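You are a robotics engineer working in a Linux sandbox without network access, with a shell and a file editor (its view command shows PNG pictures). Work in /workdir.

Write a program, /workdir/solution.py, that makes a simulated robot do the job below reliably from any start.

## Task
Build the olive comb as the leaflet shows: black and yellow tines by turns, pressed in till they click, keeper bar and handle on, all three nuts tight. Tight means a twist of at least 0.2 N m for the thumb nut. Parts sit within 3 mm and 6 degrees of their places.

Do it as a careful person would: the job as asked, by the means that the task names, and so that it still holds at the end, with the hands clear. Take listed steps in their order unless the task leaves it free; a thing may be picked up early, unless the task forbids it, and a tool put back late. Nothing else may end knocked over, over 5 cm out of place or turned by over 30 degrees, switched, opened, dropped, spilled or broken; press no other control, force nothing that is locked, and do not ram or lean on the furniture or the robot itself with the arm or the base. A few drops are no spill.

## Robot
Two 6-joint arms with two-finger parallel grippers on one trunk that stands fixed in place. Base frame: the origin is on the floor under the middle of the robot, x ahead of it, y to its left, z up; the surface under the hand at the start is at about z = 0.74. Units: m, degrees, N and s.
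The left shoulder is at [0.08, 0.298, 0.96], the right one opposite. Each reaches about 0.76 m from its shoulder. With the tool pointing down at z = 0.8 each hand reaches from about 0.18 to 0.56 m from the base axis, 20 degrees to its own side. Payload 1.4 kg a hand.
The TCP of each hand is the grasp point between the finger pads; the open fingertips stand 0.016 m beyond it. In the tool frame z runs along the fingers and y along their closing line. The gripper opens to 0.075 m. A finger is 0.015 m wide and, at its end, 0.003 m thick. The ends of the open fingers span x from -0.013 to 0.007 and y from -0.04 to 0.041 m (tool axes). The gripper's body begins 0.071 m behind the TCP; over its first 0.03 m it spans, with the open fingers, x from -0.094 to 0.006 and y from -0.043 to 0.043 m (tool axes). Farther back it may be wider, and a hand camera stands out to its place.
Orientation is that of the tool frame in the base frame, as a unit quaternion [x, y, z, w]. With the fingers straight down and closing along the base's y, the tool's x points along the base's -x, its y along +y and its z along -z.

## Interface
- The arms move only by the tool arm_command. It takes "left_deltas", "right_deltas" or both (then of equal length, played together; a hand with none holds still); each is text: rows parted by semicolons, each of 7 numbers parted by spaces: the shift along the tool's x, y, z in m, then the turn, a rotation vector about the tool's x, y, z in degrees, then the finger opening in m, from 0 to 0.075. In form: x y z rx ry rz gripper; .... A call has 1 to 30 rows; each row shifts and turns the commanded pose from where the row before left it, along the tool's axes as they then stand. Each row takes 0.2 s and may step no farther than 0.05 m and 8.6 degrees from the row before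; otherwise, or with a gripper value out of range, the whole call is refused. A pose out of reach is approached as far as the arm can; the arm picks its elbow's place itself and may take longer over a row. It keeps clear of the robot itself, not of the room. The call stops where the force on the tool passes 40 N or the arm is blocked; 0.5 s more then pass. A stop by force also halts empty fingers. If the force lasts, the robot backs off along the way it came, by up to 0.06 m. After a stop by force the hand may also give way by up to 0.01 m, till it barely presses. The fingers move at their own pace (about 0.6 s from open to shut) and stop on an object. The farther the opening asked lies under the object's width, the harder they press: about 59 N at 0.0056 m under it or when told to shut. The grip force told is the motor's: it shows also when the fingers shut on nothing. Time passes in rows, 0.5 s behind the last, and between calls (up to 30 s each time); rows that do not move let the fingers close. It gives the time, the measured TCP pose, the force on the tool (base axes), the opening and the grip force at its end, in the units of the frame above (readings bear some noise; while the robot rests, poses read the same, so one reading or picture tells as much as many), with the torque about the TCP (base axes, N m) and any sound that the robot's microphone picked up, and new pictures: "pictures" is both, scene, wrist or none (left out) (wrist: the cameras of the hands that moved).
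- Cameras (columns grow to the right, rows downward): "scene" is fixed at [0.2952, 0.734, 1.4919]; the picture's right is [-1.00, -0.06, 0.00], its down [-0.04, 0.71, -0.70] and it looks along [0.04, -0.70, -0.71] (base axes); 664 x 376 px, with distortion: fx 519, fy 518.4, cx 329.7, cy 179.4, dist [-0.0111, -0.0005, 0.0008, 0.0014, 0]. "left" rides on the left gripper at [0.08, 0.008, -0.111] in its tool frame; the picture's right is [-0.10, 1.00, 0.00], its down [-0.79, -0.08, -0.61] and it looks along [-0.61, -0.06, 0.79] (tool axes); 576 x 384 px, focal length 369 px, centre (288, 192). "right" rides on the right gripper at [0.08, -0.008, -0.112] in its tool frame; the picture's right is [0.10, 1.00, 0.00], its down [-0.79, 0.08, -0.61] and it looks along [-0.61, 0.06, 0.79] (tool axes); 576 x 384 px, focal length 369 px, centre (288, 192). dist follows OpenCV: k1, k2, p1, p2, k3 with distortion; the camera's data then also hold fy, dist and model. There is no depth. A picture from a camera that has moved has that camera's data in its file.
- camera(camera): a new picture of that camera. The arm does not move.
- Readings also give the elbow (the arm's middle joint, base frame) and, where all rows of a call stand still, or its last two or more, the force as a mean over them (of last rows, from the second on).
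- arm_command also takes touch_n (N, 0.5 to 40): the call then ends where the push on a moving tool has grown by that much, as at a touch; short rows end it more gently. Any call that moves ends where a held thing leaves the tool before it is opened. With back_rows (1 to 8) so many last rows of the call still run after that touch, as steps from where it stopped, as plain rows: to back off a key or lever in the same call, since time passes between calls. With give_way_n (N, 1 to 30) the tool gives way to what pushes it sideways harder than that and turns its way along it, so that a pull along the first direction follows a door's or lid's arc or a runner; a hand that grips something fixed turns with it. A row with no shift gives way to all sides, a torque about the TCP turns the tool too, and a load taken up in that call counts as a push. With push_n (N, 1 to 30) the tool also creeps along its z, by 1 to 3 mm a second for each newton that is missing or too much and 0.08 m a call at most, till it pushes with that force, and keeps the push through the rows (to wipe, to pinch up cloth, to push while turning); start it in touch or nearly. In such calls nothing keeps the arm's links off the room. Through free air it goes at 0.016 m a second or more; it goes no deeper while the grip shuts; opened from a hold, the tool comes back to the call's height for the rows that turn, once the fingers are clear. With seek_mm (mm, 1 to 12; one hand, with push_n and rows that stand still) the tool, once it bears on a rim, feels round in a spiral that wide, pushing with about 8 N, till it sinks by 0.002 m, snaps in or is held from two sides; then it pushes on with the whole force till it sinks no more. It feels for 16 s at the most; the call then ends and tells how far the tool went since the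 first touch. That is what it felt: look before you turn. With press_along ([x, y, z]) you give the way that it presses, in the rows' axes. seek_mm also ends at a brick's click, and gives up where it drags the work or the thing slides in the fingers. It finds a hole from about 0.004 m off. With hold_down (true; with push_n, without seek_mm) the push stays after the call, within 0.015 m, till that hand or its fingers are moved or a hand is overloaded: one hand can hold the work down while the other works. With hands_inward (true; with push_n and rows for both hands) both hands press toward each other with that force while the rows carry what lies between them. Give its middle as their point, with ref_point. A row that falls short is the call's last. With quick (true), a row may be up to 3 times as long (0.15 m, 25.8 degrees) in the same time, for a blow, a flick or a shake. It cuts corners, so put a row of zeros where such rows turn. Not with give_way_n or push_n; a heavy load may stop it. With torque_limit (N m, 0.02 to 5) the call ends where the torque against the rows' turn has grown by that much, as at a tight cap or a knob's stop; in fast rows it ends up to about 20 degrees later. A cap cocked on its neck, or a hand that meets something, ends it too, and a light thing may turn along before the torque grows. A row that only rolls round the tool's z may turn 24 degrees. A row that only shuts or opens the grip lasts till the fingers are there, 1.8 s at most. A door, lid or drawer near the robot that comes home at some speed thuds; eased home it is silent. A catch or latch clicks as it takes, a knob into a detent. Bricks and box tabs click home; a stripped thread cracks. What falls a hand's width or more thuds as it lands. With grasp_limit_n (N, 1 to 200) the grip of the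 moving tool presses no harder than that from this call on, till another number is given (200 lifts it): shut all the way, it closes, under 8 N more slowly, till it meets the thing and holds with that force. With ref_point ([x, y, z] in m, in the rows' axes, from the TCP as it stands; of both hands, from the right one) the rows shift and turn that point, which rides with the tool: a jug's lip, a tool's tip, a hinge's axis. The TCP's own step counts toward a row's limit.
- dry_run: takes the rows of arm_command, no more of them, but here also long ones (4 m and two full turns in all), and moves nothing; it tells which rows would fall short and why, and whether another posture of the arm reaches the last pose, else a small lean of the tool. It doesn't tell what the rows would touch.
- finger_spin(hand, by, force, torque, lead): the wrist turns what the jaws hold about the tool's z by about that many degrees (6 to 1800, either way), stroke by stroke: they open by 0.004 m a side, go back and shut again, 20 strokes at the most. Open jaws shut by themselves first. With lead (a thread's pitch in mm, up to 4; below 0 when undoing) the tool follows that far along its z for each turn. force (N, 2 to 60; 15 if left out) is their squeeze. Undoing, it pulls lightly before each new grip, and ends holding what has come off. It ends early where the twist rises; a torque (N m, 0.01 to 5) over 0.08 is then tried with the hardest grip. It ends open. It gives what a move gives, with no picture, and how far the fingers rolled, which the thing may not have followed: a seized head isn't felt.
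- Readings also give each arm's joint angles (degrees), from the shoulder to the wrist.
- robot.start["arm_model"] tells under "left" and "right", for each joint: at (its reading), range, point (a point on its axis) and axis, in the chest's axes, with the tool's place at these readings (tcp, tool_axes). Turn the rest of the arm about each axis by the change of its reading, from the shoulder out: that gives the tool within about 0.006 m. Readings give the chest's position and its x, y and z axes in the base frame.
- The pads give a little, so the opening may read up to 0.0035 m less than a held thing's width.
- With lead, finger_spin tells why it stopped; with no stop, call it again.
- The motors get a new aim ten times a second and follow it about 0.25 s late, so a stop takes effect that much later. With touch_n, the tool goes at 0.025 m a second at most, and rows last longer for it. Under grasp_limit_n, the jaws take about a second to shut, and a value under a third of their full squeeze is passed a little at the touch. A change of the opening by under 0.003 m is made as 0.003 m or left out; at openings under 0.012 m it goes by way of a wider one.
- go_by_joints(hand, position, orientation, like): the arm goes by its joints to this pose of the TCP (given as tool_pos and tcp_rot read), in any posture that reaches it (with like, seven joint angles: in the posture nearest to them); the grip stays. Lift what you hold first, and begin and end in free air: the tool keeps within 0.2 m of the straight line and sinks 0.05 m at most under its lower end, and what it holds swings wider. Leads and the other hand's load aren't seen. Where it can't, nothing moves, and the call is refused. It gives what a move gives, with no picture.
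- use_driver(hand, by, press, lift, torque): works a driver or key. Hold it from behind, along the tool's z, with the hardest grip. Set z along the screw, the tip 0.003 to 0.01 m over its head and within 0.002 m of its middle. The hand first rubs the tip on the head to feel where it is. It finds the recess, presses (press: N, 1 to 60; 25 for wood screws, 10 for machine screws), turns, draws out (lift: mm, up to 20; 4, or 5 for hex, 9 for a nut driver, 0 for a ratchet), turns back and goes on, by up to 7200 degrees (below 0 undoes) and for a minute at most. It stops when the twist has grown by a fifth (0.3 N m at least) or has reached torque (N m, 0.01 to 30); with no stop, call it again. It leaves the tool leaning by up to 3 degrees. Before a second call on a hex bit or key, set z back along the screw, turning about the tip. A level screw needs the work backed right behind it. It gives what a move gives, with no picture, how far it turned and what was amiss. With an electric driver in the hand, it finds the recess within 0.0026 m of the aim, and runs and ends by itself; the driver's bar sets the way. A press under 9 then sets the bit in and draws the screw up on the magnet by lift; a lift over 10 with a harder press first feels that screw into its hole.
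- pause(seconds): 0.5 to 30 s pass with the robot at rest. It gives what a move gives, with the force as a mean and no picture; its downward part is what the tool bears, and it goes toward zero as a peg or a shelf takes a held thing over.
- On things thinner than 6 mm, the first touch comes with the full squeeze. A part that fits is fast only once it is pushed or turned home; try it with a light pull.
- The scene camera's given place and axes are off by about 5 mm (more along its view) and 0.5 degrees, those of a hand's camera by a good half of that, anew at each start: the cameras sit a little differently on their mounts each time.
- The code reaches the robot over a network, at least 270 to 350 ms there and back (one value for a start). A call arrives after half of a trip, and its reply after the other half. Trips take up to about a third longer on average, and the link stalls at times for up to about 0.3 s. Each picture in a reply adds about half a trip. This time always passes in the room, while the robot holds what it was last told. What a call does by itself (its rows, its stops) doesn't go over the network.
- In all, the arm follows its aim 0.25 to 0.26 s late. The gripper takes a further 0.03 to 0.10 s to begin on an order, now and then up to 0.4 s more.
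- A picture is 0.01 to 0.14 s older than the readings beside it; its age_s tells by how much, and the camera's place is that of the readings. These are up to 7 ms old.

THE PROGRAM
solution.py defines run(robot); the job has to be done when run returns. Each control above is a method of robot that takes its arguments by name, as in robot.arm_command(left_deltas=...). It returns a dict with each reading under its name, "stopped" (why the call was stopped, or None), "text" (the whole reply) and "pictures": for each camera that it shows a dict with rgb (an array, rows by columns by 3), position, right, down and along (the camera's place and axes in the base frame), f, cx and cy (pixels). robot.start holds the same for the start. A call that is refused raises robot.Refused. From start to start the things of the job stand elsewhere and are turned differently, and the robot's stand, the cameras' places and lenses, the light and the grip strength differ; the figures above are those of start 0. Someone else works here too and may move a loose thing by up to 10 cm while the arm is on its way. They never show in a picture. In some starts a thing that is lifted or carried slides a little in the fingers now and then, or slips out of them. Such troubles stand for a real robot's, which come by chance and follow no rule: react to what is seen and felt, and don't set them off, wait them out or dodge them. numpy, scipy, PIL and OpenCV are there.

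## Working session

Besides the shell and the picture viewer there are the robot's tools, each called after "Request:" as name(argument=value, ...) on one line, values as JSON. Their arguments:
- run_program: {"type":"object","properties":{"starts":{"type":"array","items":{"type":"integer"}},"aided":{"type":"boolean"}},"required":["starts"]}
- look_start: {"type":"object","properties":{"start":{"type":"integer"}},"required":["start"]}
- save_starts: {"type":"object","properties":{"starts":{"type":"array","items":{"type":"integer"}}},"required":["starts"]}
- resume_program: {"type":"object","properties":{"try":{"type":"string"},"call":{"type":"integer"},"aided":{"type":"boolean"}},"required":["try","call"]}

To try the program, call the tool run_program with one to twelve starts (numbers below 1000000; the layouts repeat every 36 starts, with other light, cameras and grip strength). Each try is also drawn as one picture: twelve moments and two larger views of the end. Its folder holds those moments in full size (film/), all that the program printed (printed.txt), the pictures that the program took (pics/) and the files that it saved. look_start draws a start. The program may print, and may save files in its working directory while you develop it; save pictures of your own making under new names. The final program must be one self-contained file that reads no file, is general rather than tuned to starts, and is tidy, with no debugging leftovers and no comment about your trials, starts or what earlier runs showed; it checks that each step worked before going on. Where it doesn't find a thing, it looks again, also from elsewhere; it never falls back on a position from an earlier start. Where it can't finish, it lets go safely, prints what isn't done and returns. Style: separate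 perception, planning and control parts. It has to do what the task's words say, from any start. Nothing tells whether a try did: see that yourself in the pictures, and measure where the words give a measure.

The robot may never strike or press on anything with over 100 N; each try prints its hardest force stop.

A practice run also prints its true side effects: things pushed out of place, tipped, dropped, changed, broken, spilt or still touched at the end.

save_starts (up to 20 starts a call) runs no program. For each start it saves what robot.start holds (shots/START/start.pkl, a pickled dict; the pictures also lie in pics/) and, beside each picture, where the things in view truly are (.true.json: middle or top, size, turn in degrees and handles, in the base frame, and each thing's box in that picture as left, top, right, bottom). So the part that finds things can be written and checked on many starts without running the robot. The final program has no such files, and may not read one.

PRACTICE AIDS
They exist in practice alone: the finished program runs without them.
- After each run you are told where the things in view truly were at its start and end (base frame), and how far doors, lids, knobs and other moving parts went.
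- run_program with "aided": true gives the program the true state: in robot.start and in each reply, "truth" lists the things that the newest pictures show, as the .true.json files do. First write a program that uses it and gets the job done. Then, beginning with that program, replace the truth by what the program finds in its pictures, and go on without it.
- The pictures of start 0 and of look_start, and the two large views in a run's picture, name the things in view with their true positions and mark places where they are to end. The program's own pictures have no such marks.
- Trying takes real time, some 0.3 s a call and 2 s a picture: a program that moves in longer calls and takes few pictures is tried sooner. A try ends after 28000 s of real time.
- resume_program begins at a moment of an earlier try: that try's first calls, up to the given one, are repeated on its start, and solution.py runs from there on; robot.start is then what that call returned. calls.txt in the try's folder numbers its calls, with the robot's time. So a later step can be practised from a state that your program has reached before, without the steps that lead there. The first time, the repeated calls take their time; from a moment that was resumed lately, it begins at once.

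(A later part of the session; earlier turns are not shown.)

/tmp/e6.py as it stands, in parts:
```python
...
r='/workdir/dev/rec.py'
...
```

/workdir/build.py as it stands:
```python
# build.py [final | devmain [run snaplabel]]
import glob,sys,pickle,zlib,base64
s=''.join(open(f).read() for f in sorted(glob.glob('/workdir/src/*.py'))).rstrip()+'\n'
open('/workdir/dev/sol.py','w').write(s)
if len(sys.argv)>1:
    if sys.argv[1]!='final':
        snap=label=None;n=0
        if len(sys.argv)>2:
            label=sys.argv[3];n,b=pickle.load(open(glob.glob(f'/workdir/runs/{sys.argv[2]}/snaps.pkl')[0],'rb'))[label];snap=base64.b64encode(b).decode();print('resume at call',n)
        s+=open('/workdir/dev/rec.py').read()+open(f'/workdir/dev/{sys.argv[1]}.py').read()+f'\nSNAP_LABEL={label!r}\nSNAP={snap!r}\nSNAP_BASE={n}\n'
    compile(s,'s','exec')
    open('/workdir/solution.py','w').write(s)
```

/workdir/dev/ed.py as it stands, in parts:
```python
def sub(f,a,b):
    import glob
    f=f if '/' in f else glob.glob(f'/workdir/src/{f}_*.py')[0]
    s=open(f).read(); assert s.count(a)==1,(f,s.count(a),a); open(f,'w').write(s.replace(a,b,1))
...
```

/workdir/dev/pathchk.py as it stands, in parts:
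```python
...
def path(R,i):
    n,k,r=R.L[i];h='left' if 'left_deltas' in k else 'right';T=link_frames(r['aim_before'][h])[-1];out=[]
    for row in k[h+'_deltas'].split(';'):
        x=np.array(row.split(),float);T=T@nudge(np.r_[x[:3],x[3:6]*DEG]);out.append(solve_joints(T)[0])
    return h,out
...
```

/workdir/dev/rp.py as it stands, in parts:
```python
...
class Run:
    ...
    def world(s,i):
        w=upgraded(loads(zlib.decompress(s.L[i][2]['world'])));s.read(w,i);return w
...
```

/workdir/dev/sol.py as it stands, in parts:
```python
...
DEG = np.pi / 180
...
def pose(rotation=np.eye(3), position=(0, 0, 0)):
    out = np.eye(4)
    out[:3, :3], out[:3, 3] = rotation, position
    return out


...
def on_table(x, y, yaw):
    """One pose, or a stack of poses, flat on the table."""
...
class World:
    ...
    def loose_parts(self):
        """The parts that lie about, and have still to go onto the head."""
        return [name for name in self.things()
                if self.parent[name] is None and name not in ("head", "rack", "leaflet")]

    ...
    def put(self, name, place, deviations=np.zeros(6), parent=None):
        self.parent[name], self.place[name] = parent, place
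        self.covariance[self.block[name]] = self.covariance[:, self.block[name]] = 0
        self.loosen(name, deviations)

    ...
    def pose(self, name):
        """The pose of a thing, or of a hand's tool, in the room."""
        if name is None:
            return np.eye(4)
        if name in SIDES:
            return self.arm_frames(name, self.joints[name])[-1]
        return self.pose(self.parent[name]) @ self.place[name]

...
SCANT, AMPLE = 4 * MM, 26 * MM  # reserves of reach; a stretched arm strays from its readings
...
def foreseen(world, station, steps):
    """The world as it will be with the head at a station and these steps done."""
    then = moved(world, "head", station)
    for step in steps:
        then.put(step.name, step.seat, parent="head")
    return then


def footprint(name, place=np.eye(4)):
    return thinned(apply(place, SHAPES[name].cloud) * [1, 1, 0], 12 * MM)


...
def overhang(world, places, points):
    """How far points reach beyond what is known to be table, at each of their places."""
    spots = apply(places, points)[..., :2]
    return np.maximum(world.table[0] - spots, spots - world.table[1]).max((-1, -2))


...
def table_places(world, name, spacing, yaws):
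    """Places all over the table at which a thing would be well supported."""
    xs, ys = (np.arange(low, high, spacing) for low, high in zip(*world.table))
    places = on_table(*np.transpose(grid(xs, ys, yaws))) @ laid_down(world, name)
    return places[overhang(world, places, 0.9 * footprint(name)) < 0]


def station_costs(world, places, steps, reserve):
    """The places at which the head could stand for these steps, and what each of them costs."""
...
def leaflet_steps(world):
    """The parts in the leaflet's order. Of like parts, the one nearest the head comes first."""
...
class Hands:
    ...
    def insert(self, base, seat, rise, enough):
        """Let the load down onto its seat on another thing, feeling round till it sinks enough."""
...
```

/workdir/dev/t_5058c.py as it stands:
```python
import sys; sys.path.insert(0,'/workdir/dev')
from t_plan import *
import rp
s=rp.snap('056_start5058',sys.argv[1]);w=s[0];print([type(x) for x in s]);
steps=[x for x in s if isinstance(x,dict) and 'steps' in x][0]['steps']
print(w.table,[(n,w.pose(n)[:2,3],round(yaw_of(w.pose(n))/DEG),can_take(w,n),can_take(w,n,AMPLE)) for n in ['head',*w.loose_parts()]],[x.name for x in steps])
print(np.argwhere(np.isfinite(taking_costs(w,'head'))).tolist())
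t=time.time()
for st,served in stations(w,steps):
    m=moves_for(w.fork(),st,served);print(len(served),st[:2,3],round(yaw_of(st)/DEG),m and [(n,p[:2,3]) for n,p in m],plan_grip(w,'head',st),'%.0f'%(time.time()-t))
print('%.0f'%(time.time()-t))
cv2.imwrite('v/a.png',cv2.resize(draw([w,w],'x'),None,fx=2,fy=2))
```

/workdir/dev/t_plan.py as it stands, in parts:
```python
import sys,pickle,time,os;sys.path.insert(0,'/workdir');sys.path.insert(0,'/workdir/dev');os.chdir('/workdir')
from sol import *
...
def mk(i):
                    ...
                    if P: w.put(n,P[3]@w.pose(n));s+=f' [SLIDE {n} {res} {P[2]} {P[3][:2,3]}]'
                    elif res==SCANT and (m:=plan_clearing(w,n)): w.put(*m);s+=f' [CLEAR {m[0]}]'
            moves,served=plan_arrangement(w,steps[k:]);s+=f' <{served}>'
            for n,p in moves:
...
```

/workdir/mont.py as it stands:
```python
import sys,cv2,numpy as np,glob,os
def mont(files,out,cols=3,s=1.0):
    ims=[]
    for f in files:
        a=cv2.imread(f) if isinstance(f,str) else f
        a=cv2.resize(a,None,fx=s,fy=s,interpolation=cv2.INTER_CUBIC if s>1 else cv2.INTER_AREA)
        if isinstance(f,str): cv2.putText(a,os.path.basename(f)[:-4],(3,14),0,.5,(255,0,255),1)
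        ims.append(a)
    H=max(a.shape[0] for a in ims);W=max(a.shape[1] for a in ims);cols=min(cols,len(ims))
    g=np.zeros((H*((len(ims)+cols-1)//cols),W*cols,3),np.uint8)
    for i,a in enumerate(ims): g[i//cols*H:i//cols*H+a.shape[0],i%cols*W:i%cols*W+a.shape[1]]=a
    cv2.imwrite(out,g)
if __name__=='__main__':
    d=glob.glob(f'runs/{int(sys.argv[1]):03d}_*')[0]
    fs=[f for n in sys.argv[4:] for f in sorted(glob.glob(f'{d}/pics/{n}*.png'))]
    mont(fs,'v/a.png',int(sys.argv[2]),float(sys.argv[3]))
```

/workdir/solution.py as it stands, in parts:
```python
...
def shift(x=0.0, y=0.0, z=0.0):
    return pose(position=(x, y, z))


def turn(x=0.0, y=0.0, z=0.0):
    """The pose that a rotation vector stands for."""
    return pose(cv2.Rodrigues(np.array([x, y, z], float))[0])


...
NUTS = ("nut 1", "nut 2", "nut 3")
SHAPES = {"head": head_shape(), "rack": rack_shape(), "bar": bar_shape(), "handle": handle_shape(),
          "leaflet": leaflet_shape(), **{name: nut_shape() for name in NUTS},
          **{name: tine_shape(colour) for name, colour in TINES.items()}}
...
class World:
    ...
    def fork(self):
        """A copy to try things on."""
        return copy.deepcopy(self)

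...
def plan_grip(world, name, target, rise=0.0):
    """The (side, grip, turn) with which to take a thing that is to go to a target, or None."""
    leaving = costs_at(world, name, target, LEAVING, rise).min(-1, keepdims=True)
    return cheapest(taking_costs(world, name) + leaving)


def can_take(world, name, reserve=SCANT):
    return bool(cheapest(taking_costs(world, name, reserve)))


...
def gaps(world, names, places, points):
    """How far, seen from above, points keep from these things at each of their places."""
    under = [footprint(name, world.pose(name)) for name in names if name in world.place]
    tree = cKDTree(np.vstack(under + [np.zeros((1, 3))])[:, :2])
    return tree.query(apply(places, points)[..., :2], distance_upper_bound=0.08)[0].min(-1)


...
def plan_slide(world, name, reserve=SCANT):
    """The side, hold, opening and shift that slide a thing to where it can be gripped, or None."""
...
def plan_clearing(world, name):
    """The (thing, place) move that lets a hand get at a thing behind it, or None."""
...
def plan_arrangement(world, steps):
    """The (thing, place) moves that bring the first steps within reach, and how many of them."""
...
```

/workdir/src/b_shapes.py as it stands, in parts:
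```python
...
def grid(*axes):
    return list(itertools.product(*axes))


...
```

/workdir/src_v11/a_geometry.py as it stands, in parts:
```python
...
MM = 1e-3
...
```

View /workdir/v/a.png

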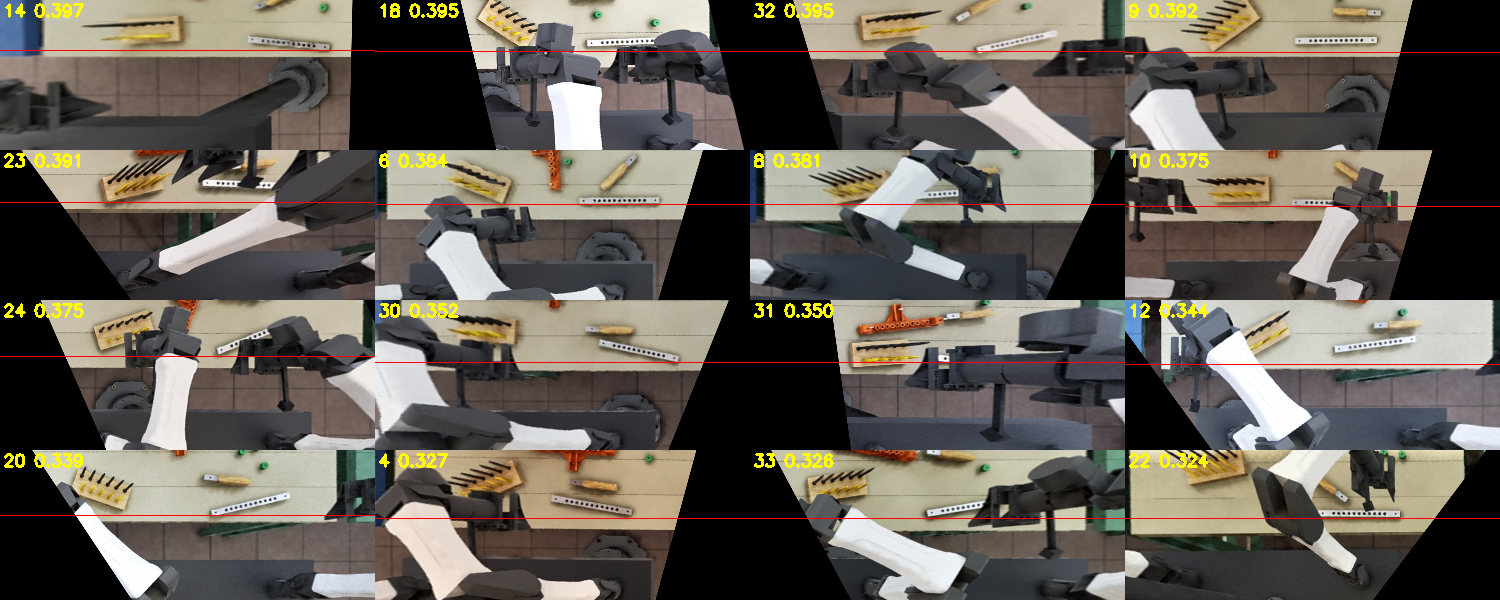

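```bash
cd /workdir && export OMP_NUM_THREADS=1 && sed -n 183,215p src/b_shapes.py && cat > dev/t_marg2.py <<'E'
import sys; sys.path.insert(0,'/workdir/dev')
from t_plan import *
for i in eval(sys.argv[1]):
    w=mk(i);steps=leaflet_steps(w);t=time.time()
    xs=np.arange(w.table[0][0]+.04,.58,.02);ys=np.arange(w.table[0][1],w.table[1][1],.02)
    P=on_table(*np.transpose(grid(xs,ys,np.arange(0,360,10)*DEG)));F=footprint('head')
    P=P[overhang(w,P,F*[.9,.4,0])<0];s='%d'%i
    for n in w.loose_parts(): w.put(n,on_table(.5,-.62,0))
    for k in (12,13):
        v=foreseen(w,w.pose('head'),steps[:k])
        for res in (AMPLE,SCANT):
            g,c=station_costs(v,P,steps[k:k+1],res)
            s+=' | %d %s '%(k,'AS'[res==SCANT])+' '.join('%d/%.0f'%(m.sum(),c[m].min(initial=99)) for m in [overhang(w,g,F*[.9,f,0])<0 for f in (.9,.7,.55,.4)]) if len(g) else ' | none'
    print(s,'%.0fs'%(time.time()-t),flush=True)
E
(timeout 200 python dev/t_marg2.py "[18,32,6]" > /tmp/a.txt 2>&1 &); timeout 200 python dev/t_marg2.py "[14,9,23]"; sleep 3; cat /tmp/a.txt
```

```text
def head_shape():
    """The origin is on the table under the middle socket; the neck points along -y."""
    web = [(-50.6, -17), (50.6, -17), (16, -60), (-16, -60)]
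    ends = [[(x, c.real, 6 + c.imag) for c in rounded(18, 6, 3)] for x in (-159.3, 159.3)]
    solids = [Solid(*ends, ORANGE), box(-16, 16, -85.8, -17, 0.8, 7, ORANGE),
              Solid(level(web, 0.8), level(web, 5.7), ORANGE)]
    loops = []
    for s in (1, -1):
        solids += [box(s * 127.4, s * 158.5, -12.4, 12.4, 11, 27.7, ORANGE),
                   box(s * 11, s * 16, -85.8, -17, 7, 16, ORANGE)]
        loops += [Loop(rectangle(s * 127.4, s * 158.5, -12.4, 12.4, 27.7), CREASE),
                  Loop(rectangle(s * 11, s * 16, -85.8, -19, 16), CREASE)]
    for stud in (*BAR_STUDS, HANDLE_STUD):
        solids.append(cone(stud.x / MM, stud.y / MM, 7, stud.top / MM, 3, 3))
    for x in SOCKET_X / MM:
        solids.append(cone(x, 0, 11, 24, 9.1, 9.1, ORANGE))
        loops += [Loop(circle(x, 0, 24, 9.1), CREASE), Loop(circle(x, 0, 22.4, 4.1), DARK)]
    along = np.linspace(-150, 150, 11)
    inside = grid(along, (-9, 9), [8]) + grid((-11, 11), (-30, -45, -60, -76), [7])
    around = (grid(along, [36], [8]) + grid((-150, -110, -70, 70, 110, 150), [-36], [8])
              + grid((-178, 178), (-9, 9), [8]) + grid((-34, 34), [-76], [7]))
    return Shape(solids, loops, [(inside, ORANGE, 1), (around, ORANGE, -1)])


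def rack_shape():
    inside = grid(np.linspace(-100, 100, 6), (-38, 0, 38), [16])
    around = grid((-90, -30, 30, 90), (-68, 68), [8]) + grid((-130, 130), (-30, 0, 30), [8])
    return Shape([box(-112, 112, -48, 48, 0, 16)],
                 [Loop(rectangle(-112.1, 112.1, -48.1, 48.1, 16), CREASE)],
                 [(inside, WOOD, 1), (around, WOOD, -1)])

14 | 12 A 145/7 147/7 187/7 204/7 | 12 S 208/7 212/7 255/7 274/7 | 13 A 8/13 10/13 16/13 19/12 | 13 S 25/13 28/13 38/13 43/12 9s
9 | 12 A 218/15 229/15 248/15 248/15 | 12 S 251/15 264/15 283/15 283/15 | 13 A 334/14 351/14 368/14 368/14 | 13 S 388/14 405/14 426/14 426/14 9s
23 | 12 A 115/18 122/18 136/18 136/18 | 12 S 153/18 160/16 174/16 174/16 | 13 A 346/13 358/13 382/13 382/13 | 13 S 403/13 415/13 439/13 439/13 8s
18 | 12 A 98/18 105/18 119/18 119/18 | 12 S 132/18 139/17 153/17 153/17 | 13 A 348/14 359/13 384/13 384/13 | 13 S 407/14 418/13 444/13 444/13 8s
32 | 12 A 242/9 248/9 304/9 319/9 | 12 S 298/9 303/9 358/9 379/9 | 13 A 74/14 77/14 101/12 111/12 | 13 S 104/14 107/14 137/12 148/12 9s
6 | 12 A 462/10 474/10 507/10 517/10 | 12 S 508/10 520/10 552/10 562/10 | 13 A 15/14 15/14 21/14 21/14 | 13 S 54/14 54/14 61/14 61/14 9s
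```

```bash
cd /workdir && export OMP_NUM_THREADS=1 && python - <<'E'
import sys;sys.path.insert(0,'dev')
from ed import sub
sub('e','''    """Places for the head, each with the first steps that it is good for; the best come first."""
    places = np.concatenate([world.pose("head")[None],
                             table_places(world, "head", 20 * MM, np.arange(0, 360, 10) * DEG)])
    breaks = [i for i, step in enumerate(steps) if step.name in ("bar", "handle") and i > 0]
    counts = sorted({len(steps), *breaks}, reverse=True)
    for reserve, count in dict.fromkeys(grid((AMPLE, SCANT), counts) + grid((AMPLE, SCANT), [1])):
        good, costs = station_costs(world, places, steps[:count], reserve)
''','''    """Places for the head, each with the first steps that it is good for; the best come first.

    Of a fine grid only the likeliest places are worked through, so a coarse one follows it.
    """
    grids = [np.concatenate([world.pose("head")[None],
                             table_places(world, "head", apart * MM, np.arange(0, 360, by) * DEG)])
             for apart, by in ((20, 10), (40, 20))]
    breaks = [i for i, step in enumerate(steps) if step.name in ("bar", "handle") and i > 0]
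    counts = sorted({len(steps), *breaks}, reverse=True)
    wishes = dict.fromkeys(grid((AMPLE, SCANT), counts) + grid((AMPLE, SCANT), [1]))
    for places, (reserve, count) in grid(grids, wishes):
        good, costs = station_costs(world, places, steps[:count], reserve)
''')
E
python build.py; grep -n "def grid" -A3 src/a_geometry.py; (python dev/t_5058c.py trouble631 > /tmp/a.txt &) ; python dev/t_5058c.py trouble613; sleep 2; cat /tmp/a.txt
```

```text
[<class 'sol.World'>, <class 'dict'>, <class 'dict'>]
(array([ 0.4 , -0.58]), array([1. , 0.4])) [('head', array([ 0.49, -0.15]), -79, True, True), ('handle', array([ 0.56, -0.22]), 11, True, False), ('nut 1', array([ 0.5 , -0.43]), 0, True, True), ('nut 3', array([ 0.72, -0.31]), 0, True, True)] ['nut 1', 'handle', 'nut 3']
[[0, 5, 0], [0, 6, 0], [0, 14, 0], [1, 3, 0], [1, 4, 0], [1, 5, 0], [1, 6, 0], [1, 14, 0]]
1 [ 0.44 -0.26] 80 [('head', array([ 0.5 , -0.06])), ('head', array([ 0.44, -0.26]))] None 22
1 [ 0.44 -0.3 ] 80 [('head', array([ 0.5 , -0.06])), ('head', array([ 0.44, -0.3 ]))] None 24
1 [ 0.48 -0.18] 80 [('handle', array([ 0.47, -0.53])), ('head', array([ 0.52, -0.16])), ('head', array([ 0.48, -0.18]))] None 27
1 [ 0.48 -0.18] 100 [('handle', array([ 0.47, -0.53])), ('head', array([ 0.52, -0.16])), ('head', array([ 0.48, -0.18]))] None 29
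1 [ 0.52 -0.14] 60 [('handle', array([ 0.47, -0.53])), ('head', array([ 0.52, -0.16])), ('head', array([ 0.52, -0.14]))] None 32
1 [ 0.44 -0.26] 80 [('head', array([ 0.5 , -0.06])), ('head', array([ 0.44, -0.26]))] None 37
1 [ 0.44 -0.3 ] 80 [('head', array([ 0.5 , -0.06])), ('head', array([ 0.44, -0.3 ]))] None 39
1 [ 0.48 -0.18] 100 [('handle', array([ 0.47, -0.53])), ('head', array([ 0.52, -0.16])), ('head', array([ 0.48, -0.18]))] None 42
1 [ 0.48 -0.14] 100 [('handle', array([ 0.47, -0.53])), ('head', array([ 0.52, -0.16])), ('head', array([ 0.48, -0.14]))] None 44
1 [ 0.48 -0.14] 80 [('handle', array([ 0.47, -0.53])), ('head', array([ 0.52, -0.16])), ('head', array([ 0.48, -0.14]))] None 47
1 [ 0.52 -0.14] 100 [('handle', array([ 0.47, -0.53])), ('head', array([ 0.52, -0.16])), ('head', array([ 0.52, -0.14]))] None 49
49
```

```bash
cd /workdir && cat /tmp/a.txt | cut -c1-150 | head -6; sed -n 1,30p src/a_geometry.py; cat src/f_control.py
```

```text
[<class 'sol.World'>, <class 'dict'>, <class 'dict'>]
(array([ 0.4 , -0.58]), array([1. , 0.4])) [('head', array([ 0.49, -0.15]), -79, True, True), ('handle', array([ 0.56, -0.22]), 11, True, False), ('nu
[[0, 5, 0], [0, 6, 0], [0, 14, 0], [1, 3, 0], [1, 4, 0], [1, 5, 0], [1, 6, 0], [1, 14, 0]]
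1 [ 0.44 -0.26] 80 [('head', array([ 0.5 , -0.06])), ('head', array([ 0.44, -0.26]))] None 23
1 [ 0.44 -0.3 ] 80 [('head', array([ 0.5 , -0.06])), ('head', array([ 0.44, -0.3 ]))] None 25
1 [ 0.48 -0.22] 80 [('handle', array([ 0.47, -0.53])), ('head', array([ 0.52, -0.16])), ('head', array([ 0.48, -0.22]))] None 27
"""Build the olive comb: yellow tines, black tines, keeper bar, two nuts, handle, last nut.

The file has five parts.
  Models      poses, the arm's kinematics and the shapes of the parts
  Perception  fits the shapes to the pictures, and calibrates the arms as it does so
  Planning    grasps, places on the table and collision-free paths
  Control     rows for the arms, with the joints' friction taken out
  Job         the leaflet's steps, each of them checked
Poses are 4 x 4 matrices. Lengths are metres, but the drawings of the shapes are in millimetres.
"""
import contextlib
import copy
import functools
import itertools
from dataclasses import dataclass

import cv2
import numpy as np
from scipy.ndimage import gaussian_filter1d
from scipy.spatial import cKDTree
from scipy.spatial.transform import Rotation

MM = 1e-3
DEG = np.pi / 180
TABLE_Z = 0.74
SIDES = ("left", "right")
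OTHER = {"left": "right", "right": "left"}


class Trouble(Exception):


# =============================================================================================
# Control
# =============================================================================================

STIFFNESS = np.array([80, 80, 80, 40, 10, 10.0])    # N m per radian that a joint is off its aim
FULL_GRIP = 200


class Lead:
    """Learns how far each joint's aim has to be ahead of the posture that is wanted: by a bias that
    wanders, and by the joint's friction, the way that it last moved."""

    def __init__(self):
        self.way = np.zeros(6)
        self.terms = np.tile([0.0, 1.0], (6, 1))
        self.covariance = np.tile(np.diag([0.5 * DEG, 0.5])**2, (6, 1, 1))

    def factors(self, joints):
        friction = np.array([0.12, 0.05 + 0.035 * abs(sag_loads(joints)[0]), 0.15, 0.1, 0.15, 0.2])
        return np.c_[np.ones(6), self.way * friction * DEG]

    def aims(self, now, path):
        out = []
        for joints in path:
            moving = abs(joints - now) > 0.04 * DEG
            self.way = np.where(moving, np.sign(joints - now), self.way)
            now = np.where(moving, joints, now)
            out.append(joints + (self.terms * self.factors(joints)).sum(1))
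        return out

    def doubt(self, angle):
        self.covariance[:, 0, 0] += angle**2

    def start_over(self):
        self.terms[:, 0] = 0
        self.doubt(0.5 * DEG)

    def learn(self, wanted, reached):
        factors = self.factors(wanted)
        shared = np.einsum("nij,nj->ni", self.covariance, factors)
        gain = shared / ((shared * factors).sum(1, keepdims=True) + (0.08 * DEG)**2)
        self.covariance -= gain[:, :, None] * shared[:, None]
        self.terms = np.clip(self.terms + gain * np.clip(wanted - reached, -DEG, DEG)[:, None],
                             [-3 * DEG, 0], [3 * DEG, 3])


def rows_through(aims, quick):
    """The shifts and turns that lead from aim to aim, none of them longer than a row may be."""
    rows = []
    for start, end in itertools.pairwise(link_frames(joints)[-1] for joints in aims):
        step = inverse(start) @ end
        size = max(length(step[:3, 3]) / 0.049, length(rotation_vector(step)) / (8.55 * DEG))
        tools = between(start, end, np.linspace(0, 1, int(size / (3 if quick else 1)) + 2))
        steps = inverse(tools[:-1]) @ tools[1:]
        rows += list(np.c_[steps[:, :3, 3], rotation_vector(steps) / DEG])
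    return rows


class Arms:
    """Turns joint paths into rows, and hands the readings on to the world."""

    def __init__(self, robot, world):
        self.robot, self.world = robot, world
        self.reply = None
        self.take_readings(robot.start)
        self.aim = dict(world.joints)
        self.lead = {side: Lead() for side in SIDES}
        self.adrift = set()     # arms whose aim is known only roughly since they were stopped
        self.opening = dict.fromkeys(SIDES, OPEN)
        self.clicks = 0

    def take_readings(self, reply):
        self.reply = reply
        for side in SIDES:
            angles = np.delete(reply[f"{side}_joint angles"], 2)
            coarse = link_frames((angles - READING_ZEROS) * READING_SIGNS[side] * DEG)[-1]
            rotation = Rotation.from_quat(reply[f"{side}_tcp_rot"]).as_matrix() + coarse[:3, :3]
            tool = from_axes(rotation.T, reply[f"{side}_tool_pos"])
            self.world.read_arm(side, solve_joints(inverse(ARM_BASE[side]) @ tool)[0],
                                reply[f"{side}_finger_gap"])

    def view(self, camera, reply=None):
        view = View(camera, (reply or self.robot.camera(camera=camera))["pictures"][camera])
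        if camera in SIDES:
            mount, load = self.world.mount[camera], self.world.held(camera)
            view.hide_fingers(mount, self.world.gap[camera])
            if load:
                view.cover(SHAPES[load], inverse(mount) @ self.world.place[load])
        view.classify(self.world.eye(camera))
        return view

    def send(self, side, control, **arguments):
        """Make one call that moves an arm. Tells whether the arm went all the way."""
        try:
            reply = control(**arguments)
        except self.robot.Refused:
            halted = [side]
        else:
            self.take_readings(reply)
            self.clicks += any(sound in reply["text"] for sound in ("snap", "click"))
            halted = SIDES if reply["stopped"] else [side] * ("out of reach" in reply["text"])
        for each in halted:
            self.aim[each] = self.world.joints[each]
            self.lead[each].start_over()
        self.adrift.update(halted)
        return not halted

    def play(self, side, aims, **options):
        """Send an arm through these aims. Tells whether nothing stopped it."""
        rows = [" ".join(f"{value:.6f}" for value in (*row, self.opening[side]))
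                for row in rows_through([self.aim[side], *aims], options.get("quick"))]
        calls = [{f"{side}_deltas": "; ".join(rows[i:i + 30])} for i in range(0, len(rows), 30)]
        arrived = all(self.send(side, self.robot.arm_command, **call, **options) for call in calls)
        if arrived:
            self.aim[side] = aims[-1]
        self.mind_load(side)
        return arrived

    def anchor(self, side, joints):
        """Give an arm its aim outright, and not as a step from the one before."""
        tool = ARM_BASE[side] @ link_frames(joints)[-1]
        if self.send(side, self.robot.go_by_joints, hand=side, position=tool[:3, 3].tolist(),
                     orientation=Rotation.from_matrix(tool[:3, :3]).as_quat().tolist(),
                     like=list(self.reply[f"{side}_joint angles"])):
            self.aim[side] = joints
            self.lead[side].start_over()
            self.adrift.remove(side)

    def mind_load(self, side):
        name = self.world.held(side)
        if name and self.world.gap[side] < 0.5 * GRIPS[name].widths.min():
            last = self.world.pose(name)
            self.world.put(name, on_table(*last[:2, 3], yaw_of(last)) @ LYING[name])
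            raise Lost(name)

    def follow(self, side, path, free=True, **options):
        """Play a path. If it ends in free air, learn from the miss."""
        start, lead = self.world.joints[side], self.lead[side]
        lead.doubt((0.06 + 0.4 * length(path[-1] - start)) * DEG)
        arrived = self.play(side, lead.aims(start, path), **options)
        if arrived and free:
            lead.learn(path[-1], self.world.joints[side])
        return arrived

    def check(self, side, goal):
        lowest = apply(goal, self.world.shape(side).corners)[:, 2].min()
        if lowest < TABLE_Z - 6 * MM or not in_reach(self.world, side, goal, 0):
            raise Trouble(f"the {side} arm cannot go where it should")

    def park(self, side):
        if length(self.world.pose(side)[:3, 3] - parking(side)[:3, 3]) > 60 * MM:
            self.travel(side, parking(side), alone=False)

    def park_idle(self):
        """Park the arms that hold nothing; one of them may have to make room for the other."""
        for side in itertools.filterfalse(self.world.held, 2 * SIDES):
            with contextlib.suppress(Trouble):
                self.park(side)

    def cover(self, side, legs):
        """Go along the legs of a way, each with its stride."""
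        path = [self.world.joints[side]]
        for leg, stride in legs:
            if abs(leg[-1] - path[-1]).max() > 0.02 * DEG:
                path += list(paced(np.vstack([path[-1], leg]), stride))
        if not self.follow(side, path[1:] or path):
            raise Trouble(f"the {side} arm was stopped on its way")

    def travel(self, side, goal, least=TRAVEL_Z, alone=True):
        """Go over the things to a pose, no lower than a height, with the other arm out of the way."""
        self.check(side, goal)
        if alone:
            self.park(OTHER[side])
        up, across, down = travel_path(self.world, side, goal, least)
        legs = [(up, 24 * MM), (across, 38 * MM), (down, 16 * MM)]
        top = self.world.arm_frames(side, up[-1])[-1]
        if side in self.adrift and in_reach(self.world, side, top, AMPLE):
            self.cover(side, [legs.pop(0)])
            self.anchor(side, up[-1])
        self.cover(side, legs)

    def glide(self, side, goal, stride=8 * MM, **options):
        """Move the tool in a straight line."""
        self.check(side, goal)
        path = straight_path(self.world, side, self.world.pose(side), goal)
        return self.follow(side, paced(np.vstack([self.world.joints[side], path]), stride), **options)

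    def miss(self, side, goal, point=np.zeros(3)):
        """How far a point that rides with the tool is from where it would be at a goal."""
        return (apply(self.world.pose(side), point[None]) - apply(goal, point[None]))[0]

    def settle(self, side, goal, within, point=np.zeros(3)):
        """Bring the tool to a pose, till a point that rides with it is where it should be."""
        for _ in range(5):
            if length(self.miss(side, goal, point) * [1, 1, 0.4]) < within:
                break
            self.glide(side, goal)

    def touch_down(self, side):
        """Let the tool sink till it, or what it holds, meets something."""
        tool = self.world.pose(side)
        self.glide(side, shift(z=TABLE_Z + 22 * MM - tool[2, 3]) @ tool, free=False, touch_n=6)

    def set_fingers(self, side, opening, squeeze=FULL_GRIP):
        self.opening[side] = opening
        self.lead[side].doubt(0.2 * DEG)        # the load may change
        self.play(side, [self.aim[side]] * 2, grasp_limit_n=squeeze)

    def leverage(self, side, joints, point):
        """How far the aim has to be ahead for each newton of a push down at a point."""
        twists, down = joint_twists(self.world.arm_frames(side, joints)), np.array([0, 0, -1.0])
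        return twists.T @ np.r_[down, np.cross(point, down)] / STIFFNESS

    def press(self, side, point, force):
        """Push straight down at a point and ease off again."""
        ahead = force * self.leverage(side, self.world.joints[side], point)
        shares = (0.15, 0.3, 0.45, 0.6, 0.75, 0.9, 1, 1, 1, 0.75, 0.5, 0.25, 0.1, 0)
        self.play(side, [self.aim[side] + share * ahead for share in shares])

    def bear_down(self, side, tools, point, forces, **options):
        """Go through tool poses, and push down at a point with one force, or one for each."""
        path = self.world.joints_for(side, np.array(tools))[0]
        forces = np.broadcast_to(forces, len(path))
        aims = self.lead[side].aims(self.world.joints[side], path)
        return self.play(side, [aim + force * self.leverage(side, joints, point)
                                for aim, joints, force in zip(aims, path, forces)], **options)

    def twist(self, side, point):
        """The torque (N m) that the hand puts on what it holds, clockwise round a point."""
        lever = self.world.pose(side)[:3, 3] - point
        return (self.reply[f"{side}_ft_torque"]
                + np.cross(lever, self.reply[f"{side}_contact_force"]))[2]
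```

```bash
cd /workdir && sed -n 395,700p src/c_perception.py
```

```text
            parts.append((np.full(len(points), name), points, outward, shape.looks[edges],
                          shape.is_loop[edges], apply(frame, points), outward @ frame[:3, :3].T))
        columns = [np.concatenate(column) for column in zip(*parts)]
        keep = view.shows(view.pixels(apply(inverse(eye), columns[5])))
        owners, points, outward, looks, is_loop, spots, ways = (c[keep] for c in columns)
        keep = np.ones(len(spots), bool)
        distance = length(spots - eye[:3, 3])
        bodies = [(name, inverse(self.pose(name))) for name in (*self.things(), *SIDES)
                  if name != view.camera]
        for pixels in (0.3, 2.5):
            aside = pixels * distance / view.focal[0]
            beside = spots + ways * aside[:, None]
            for name, to_body in bodies:
                share, look = self.shape(name).cast((to_body @ eye)[:3, 3], apply(to_body, beside))
                allowed = np.where(is_loop & (owners == name), 5 * MM + 2 * aside, MM + aside)
                keep &= (1 - share) * distance < allowed
                dark_on_dark = (looks == BLACK) & (name in SIDES)
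                keep &= np.isinf(share) | ~((look == looks) | dark_on_dark)
        slack = np.where(looks == GREEN, NUT_LOBES, 0.15 * MM) * view.focal[0] / distance
        return Edges(owners[keep], points[keep], outward[keep], looks[keep], slack[keep])

    def project(self, view, edges):
        """The edges' pixels and normals, and how the state moves them along these normals."""
        eye = self.eye(view.camera)
        spots, ways = np.zeros_like(edges.points), np.zeros_like(edges.points)
        groups = [(str(name), edges.owners == name) for name in np.unique(edges.owners)]
        for name, own in groups:
            frame = self.pose(name)
            spots[own] = apply(frame, edges.points[own])
            ways[own] = edges.outward[own] @ frame[:3, :3].T
        seen = apply(inverse(eye), spots)
        normals = unit((ways @ eye[:3, :3])[:, :2])
        pulls = np.c_[normals, -(normals * seen[:, :2]).sum(1) / seen[:, 2]]
        pulls = (pulls * view.focal[0] / seen[:, 2:]) @ eye[:3, :3].T
        wrenches = np.c_[pulls, np.cross(spots, pulls)]
        slopes, of_camera = np.zeros((len(spots), len(self.covariance))), self.twists(view.camera)
        for name, own in groups:
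            slopes[own] = wrenches[own] @ (self.twists(name) - of_camera)
        return view.pixels(seen), normals, slopes

    def absorb(self, slopes, misses, weights, so_far):
        """One step of the iterated update. Returns the whole change and the covariance after it."""
        weighted = slopes.T * weights
        after = np.linalg.solve(np.eye(len(so_far)) + self.covariance @ (weighted @ slopes),
                                self.covariance)
        total = after @ (weighted @ (misses + slopes @ so_far))
        self.correct(total - so_far)
        return total, (after + after.T) / 2

    def fit(self, view, names, like=None):
        """Update the state from the edges of these things. Returns a Match for each of them.

        With `like`, another world, the search for the edges begins where that one has them.
        """
        matches = {name: Match() for name in names}
        change = np.zeros(len(self.covariance))
        edges = (like or self).expected_edges(view, names)
        if len(edges.points) < 8:
            return matches
        if like:
            goal = like.project(view, edges)[0]
            for _ in range(3):
                pixels, normals, slopes = self.project(view, edges)
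                change, _ = self.absorb(slopes, ((goal - pixels) * normals).sum(1),
                                        np.full(len(goal), 0.3 / len(goal)), change)
        pixels, normals, slopes = self.project(view, edges)
        doubt = np.sqrt(((slopes @ self.covariance) * slopes).sum(1).clip(0))
        widest = np.clip(3 * doubt, 3, 6 if view.camera == "scene" else 22)
        for stage, share in enumerate((1, 0.7, 0.4, 0.22, 0.1, 0)):
            if stage == 3:
                edges, old = self.expected_edges(view, names), edges
                if len(edges.points) < 8:
                    return matches
                of_thing = {name: widest[old.owners == name].max(initial=3) for name in names}
                widest = np.array([of_thing[name] for name in edges.owners])
                pixels, normals, slopes = self.project(view, edges)
            reach = 1.8 + 1.5 * edges.slack + (widest - 2) * share
            offsets, found = view.find_edges(pixels, normals, edges.looks, reach)
            found &= (reach < 9) | ~np.isin(edges.looks, (CREASE, DARK))    # these come in rows
            goal = pixels + normals * offsets[:, None]
            for softness in (0.7, 0.4, 0.3):
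                misses = ((goal - pixels) * normals).sum(1)
                weights = found / (1 + (misses / (softness * reach))**2)**2 / (0.6 * reach)**2
                change, after = self.absorb(slopes, misses, weights, change)
                pixels, normals, slopes = self.project(view, edges)
        self.covariance = after
        shown = found & (abs(((goal - pixels) * normals).sum(1)) < 1.4 + edges.slack)
        for name in names:
            own = edges.owners == name
            matches[name] = Match(int(own.sum()), int(shown[own].sum()))
        return matches


# =============================================================================================
# Perception: finding things
# =============================================================================================

WORK_AREA = ((0.15, 0.9), (-0.8, 0.65))
JUST_FOUND = spread(40, 0.1, 0.02, 15)
AWRY = {"head": spread(40, 10, 5, 15), "bar": spread(40, 10, 6, 15), "handle": spread(40, 10, 9, 15),
        **dict.fromkeys(NUTS, spread(40, 2, 20, 0))}
NUDGED = spread(8, 0, 0, 4)
TOUCHED = spread(1.5, 0, 0, 0.6)
SEATED = spread(0.3, 0.2, 0.3, 0)
GRIPPED = np.array([0.7 * MM, 0.2 * MM, 0.7 * MM, 0.3 * DEG, 0.8 * DEG, 0.3 * DEG])
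SLID = np.array([4 * MM, 0, 4 * MM, 0, 8 * DEG, 0])


def probes_of(world, name):
    """The colour probes of a thing and its riders, in the thing's frame."""
    return [(apply(world.relative(member, name), points), look, weight)
            for member in world.family(name) for points, look, weight in SHAPES[member].probes]


def likely_poses(world, view, name, area, count):
    """The poses on the table, within an area, at which the colours speak for the thing."""
    probes = probes_of(world, name)
    (points, look, _), lying = probes[0], LYING[name]
    step = 4 * MM if name in TINES else 8 * MM
    middle = apply(lying, points).mean(0)
    xs, ys = (np.arange(*span, step) for span in area)
    spots = np.array(grid(xs, ys, [TABLE_Z + middle[2]]))
    widened = cv2.dilate(np.maximum(view.maps[look], 0.45 * view.covered), np.ones((5, 5)))
    strength = view.lookup(widened, view.pixels(apply(inverse(view.eye), spots)))
    if "bar" in world.family(name)[1:]:     # the bar hides the head's middle
        strength = cv2.dilate(strength.reshape(len(xs), -1), np.ones((9, 9))).ravel()
    order = np.argsort(-strength)[:2500]
    spots = spots[order[strength[order] > 0.4]]
    if not len(spots):
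        return []
    yaw_step = (360 if name in NUTS else 6) * DEG
    about_middle = shift(-middle[0], -middle[1]) @ lying

    def score(places):
        return view.colour_score(probes, on_table(*places.T) @ about_middle)

    places = np.array([(x, y, yaw) for x, y, _ in spots for yaw in np.arange(0, 6.28, yaw_step)])
    scores = score(places)
    steps = np.array(grid(*[np.linspace(-1, 1, 5)] * 3)) * [step, step, yaw_step % (2 * np.pi)]
    found = []
    while len(found) < count and scores.max() > 0.25:
        best = places[scores.argmax()]
        scores[(length(places[:, :2] - best[:2]) < 25 * MM)
               & (abs(wrap(places[:, 2] - best[2])) < 30 * DEG)] = -1
        for scale in (1, 0.4):
            near = score(best + scale * steps)
            best = best + scale * steps[near >= near.max() - 0.01].mean(0)
        found.append((near.max(), on_table(*best) @ about_middle))
    return sorted(found, key=lambda item: -item[0])


def fitted(world, view, name, rounds, trial=None):
    """A fork of the world with a thing and its riders fitted to the view, and how they match."""
    for _ in range(rounds):
        like, trial = trial, world.fork()
        match = sum(trial.fit(view, trial.family(name), like).values(), Match())
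    return trial, match


def is_sound(name, match):
    return match.share > 0.6 and match.shown >= (10 if name in (*NUTS, *TINES) else 30)


def displacement(name, before, after):
    """How far a thing's corners have moved between two poses, at most."""
    return length(apply(after - before, SHAPES[name].corners)).max()


def has_moved(world, name, before):
    """Whether a thing is so far from an earlier pose that plans for it no longer hold."""
    now = world.pose(name)
    return displacement(name, before, now) > 14 * MM or length((now - before)[:3, 2]) > 12 * DEG


def miscount(world, view):
    """By how far along its row of holes the bar is mistaken, to judge by where the row ends."""
    row = np.array([shift(x) for x in np.linspace(*2 * SOCKET_X[[0, -1]], 2 * len(SOCKET_X) - 1)])
    spots = np.array(level([(0, -3.5), (0, 3.5), (0, -9), (0, 9), (-10, 0), (10, 0)], 12)) * MM
    pixels = view.pixels(apply(inverse(world.eye(view.camera)) @ world.pose("bar") @ row, spots))
    light = sample(view.colour.max(2), pixels) + 0.01
    hole = ramp(light[:, :2].mean(1) / np.median(light[:, 2:], 1), 0.9, 0.6)
    signs = (hole - 0.5) * view.shows(pixels).all(1)
    doubt = 0.15 * (SOCKET_X != 0) + 5 * abs(SOCKET_X)
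    return SOCKET_X[np.argmax(np.convolve(signs, np.ones(len(SOCKET_X)), "valid") - doubt)]


def accept(world, trial, view, name):
    world.adopt(trial)
    if name == "bar" and world.parent[name] is None:
        world.place[name] = world.place[name] @ shift(miscount(world, view))


def track(world, view, name):
    """Bring a thing's pose up to date, also if it was nudged or has slid in the fingers.

    Tells whether it shows about where it should, or None if the view leaves that open.
    """
    trial, match = fitted(world, view, name, 2)
    if match.share < 0.85:
        loose, parent = world.fork(), world.parent[name]
        if parent in SIDES:
            loose.loosen_about(name, world.pose(parent), SLID)
        else:
            loose.jostle(name, NUDGED)
        other, better = fitted(loose, view, name, 3)
        if better.share > match.share + 0.12 and better.shown > match.shown + 8:
            trial, match = other, better
    if is_sound(name, match):
        accept(world, trial, view, name)
        return True
    return False if match.expected >= 20 and match.share < 0.3 else None


def height_over_seat(world, view, name, seat):
    """How far above its seat on the head a part shows, or None if it does not show there."""
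    loose, points = world.fork(), SHAPES[name].corners
    loose.put(name, seat, SEATED + spread(0, 4, 0 if name in NUTS else 1, 0), "head")
    if name == "handle":        # it can swivel a little about its stud
        loose.loosen_about(name, loose.pose(name) @ shift(y=HANDLE_HOLE), spread(0, 0, 0, 2))
        points = np.array([[0, HANDLE_HOLE, HANDLE_STUD.seat]])
    trial, match = fitted(loose, view, name, 3)
    return apply(trial.place[name] - seat, points)[:, 2].max() if is_sound(name, match) else None


def is_taken(world, name, place):
    """Whether what shows at a place is another nut, which is known already."""
    return name in NUTS and any(length(place[:2, 3] - world.pose(nut)[:2, 3]) < 22 * MM
                                for nut in NUTS if nut != name and nut in world.place)


def candidates(world, views, name, area):
    """Likely poses of a thing on the table, the best first."""
    found = [item for view in views
             for item in likely_poses(world, view, name, area, 5 if name in NUTS else 3)]
    return [place for score, place in sorted(found, key=lambda item: -item[0])
            if score > (0.7 if name in NUTS else 0.5) and not is_taken(world, name, place)]


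def has_rolled(world, name):
    return name == "handle" and world.pose(name)[2, 2] < 0.5


def is_awry(world, name):
    """Whether a thing has tipped or rolled, or lies partly on another."""
    poses = np.array([world.pose(name), on_table(0, 0, 0) @ LYING[name]])
    heights, when_flat = np.sort(apply(poses, SHAPES[name].corners)[..., 2])
    return abs(heights - when_flat).max() > 5 * MM or has_rolled(world, name)


def recognise(world, view, name, near, unmoved=False):
    """Search the view for a thing that lies, flat or awry, on the table somewhere near a pose.

    If it is known to be unmoved, the place where it shows tells what the arm is off by.
    """
    fits = []
    area = near[:2, 3:] + np.array([-1, 1]) * (45 * MM if unmoved else 140 * MM)
    flat = candidates(world, [view], name, area)
    guesses = grid([near, *flat], ["as usual"])
    if world.calibrated and name in AWRY and not unmoved:
        guesses += grid([near, *flat], ["awry"])
        guesses += [(place @ ON_EDGE, "rolled") for place in flat if name == "handle"]
    for place, lies in guesses:
        trial = world.fork()
        trial.put(name, place)
        trial.jostle(name, AWRY[name] if lies == "awry" else JUST_FOUND)
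        trial, match = fitted(trial, view, name, 5 if lies == "awry" else 3)
        if lies == "awry" and (match.share < 0.72 or not is_awry(trial, name)):
            continue
        if is_sound(name, match) and not is_taken(trial, name, trial.pose(name)):
            credit = match.shown if lies == "as usual" else 0.97 * match.shown - 3
            merit = credit / (match.expected + 10)
            fits.append((merit - displacement(name, near, place) / 2, trial))
    if not fits:
        return False
    best = max(fits, key=lambda item: item[0])[1]
    if unmoved:
        best, match = fitted(world, view, name, 1, best)
        if not is_sound(name, match):
            return False
    accept(world, best, view, name)
    return True


def find_leaflet(world, views):
    """Note the leaflet, which faces the robot from behind the head, to keep clear of it."""
    world.put("leaflet", np.eye(4))
    area = ((world.pose("head")[0, 3], 1.1), WORK_AREA[1])
    found = [(score, place) for view in views
             for score, place in likely_poses(world, view, "leaflet", area, 5)
             if score > 0.4 and place[0, 1] > 0.7]
    world.forget("leaflet")
    if found:
        world.put("leaflet", max(found, key=lambda item: item[0])[1])
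    return bool(found)


def find_table(world, views):
    """Note how far the table reaches for sure: under all things, and beside them if it shows."""
    under = np.vstack([apply(world.pose(name), SHAPES[name].corners) for name in world.things()])
    world.table = (under[:, :2].min(0), under[:, :2].max(0))
    for corner, outward in zip(world.table, (-1, 1)):
        strip = np.array(grid(world.table[0][0] + np.arange(0.02, 0.25, 0.01),
                              corner[1] + outward * np.arange(0.1, 0.15, 0.01), [TABLE_Z]))
        bare = np.concatenate([view.shows_table(strip) for view in views])
        if len(bare) > 30 and bare.mean() > 0.75:
            corner[1] += outward * 0.11
```

```bash
cd /workdir && export OMP_NUM_THREADS=1 && cat > dev/t_stress.py <<'E'
import sys; sys.path.insert(0,'/workdir/dev')
from t_plan import *
import traceback
def shake(w,n,r,mm,deg):
    w.put(n,shift(*r.normal(size=2)*mm*MM)@w.pose(n)@turn(z=r.normal()*deg*DEG))
def someone(w,r):
    L=w.loose_parts()
    if not L: return ''
    n=L[r.integers(len(L))]
    for _ in range(50):
        a=r.uniform(0,6.28);p=shift(*(r.uniform(.04,.1)*np.array([np.cos(a),np.sin(a)])))@w.pose(n)@turn(z=r.normal()*15*DEG)
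        if gaps(w,set(SHAPES)-{n},p,footprint(n))>.012 and overhang(w,p,footprint(n))<.01: w.put(n,p);return ' ~'+n
    return ''
for seed in eval(sys.argv[1]):
    i=seed%36;os.environ['ERR']=str(seed);r=np.random.default_rng(seed)
    w=mk(i);t0=time.process_time();steps=leaflet_steps(w);s=f'{seed} L{i}'
    try:
      served=0
      for k,st in enumerate(steps):
        if k>=11 and r.random()<.15: s+=someone(w,r);served=0
        if served<=0:
            last=(w.fork().__dict__,k)
            for n in w.loose_parts():
              for res in (AMPLE,SCANT,SCANT,SCANT):
                if can_take(w,n,res): break
                P=plan_slide(w,n,res)
                if P: w.put(n,P[3]@w.pose(n));shake(w,n,r,4,6);s+=f' [SL {n[0]}]'
                elif res==SCANT and (m:=plan_clearing(w,n)): w.put(*m);s+=f' [CLEAR {m[0]}]'
            moves,served=plan_arrangement(w,steps[k:]);s+=f' <{served}>'
            for n,p in moves:
                if not plan_grip(w,n,p): s+=' NOGRIP'+n
                w.put(n,p);shake(w,n,r,1.5,.7);s+=' '+n[:2]
        if not plan_grip(w,st.name,w.pose('head')@st.seat,st.rise): s+=' NOFIT'+st.name
        w.put(st.name,shift(*r.normal(size=2)*.4*MM)@st.seat,parent='head');served-=1
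        if st.name in NUTS: shake(w,'head',r,4,4);served=0
    except Trouble as e: s+=' FAIL '+str(e);pickle.dump((last,[x.name for x in steps]),open(f'/tmp/fail{seed}.pkl','wb'))
    except Exception: s+=' CRASH '+traceback.format_exc()
    print(s,'%.0fs'%(time.process_time()-t0),flush=True)
E
python build.py final && cp solution.py final_v12.py && rm -rf src_v12 && cp -r src src_v12 && python dev/unused.py; awk 'length>102' solution.py | wc -l; md5sum solution.py; (nice -n 19 python dev/t_stress.py "[k*7+1000 for k in range(300)]" > /tmp/stress.txt 2>&1 &) ; sleep 45; cat /tmp/stress.txt
```

```text
unused ['__add__', 'run', '_']
undefined set()
[]
0
88fae99e2506ab7dd1f3c121652b6334  solution.py
```

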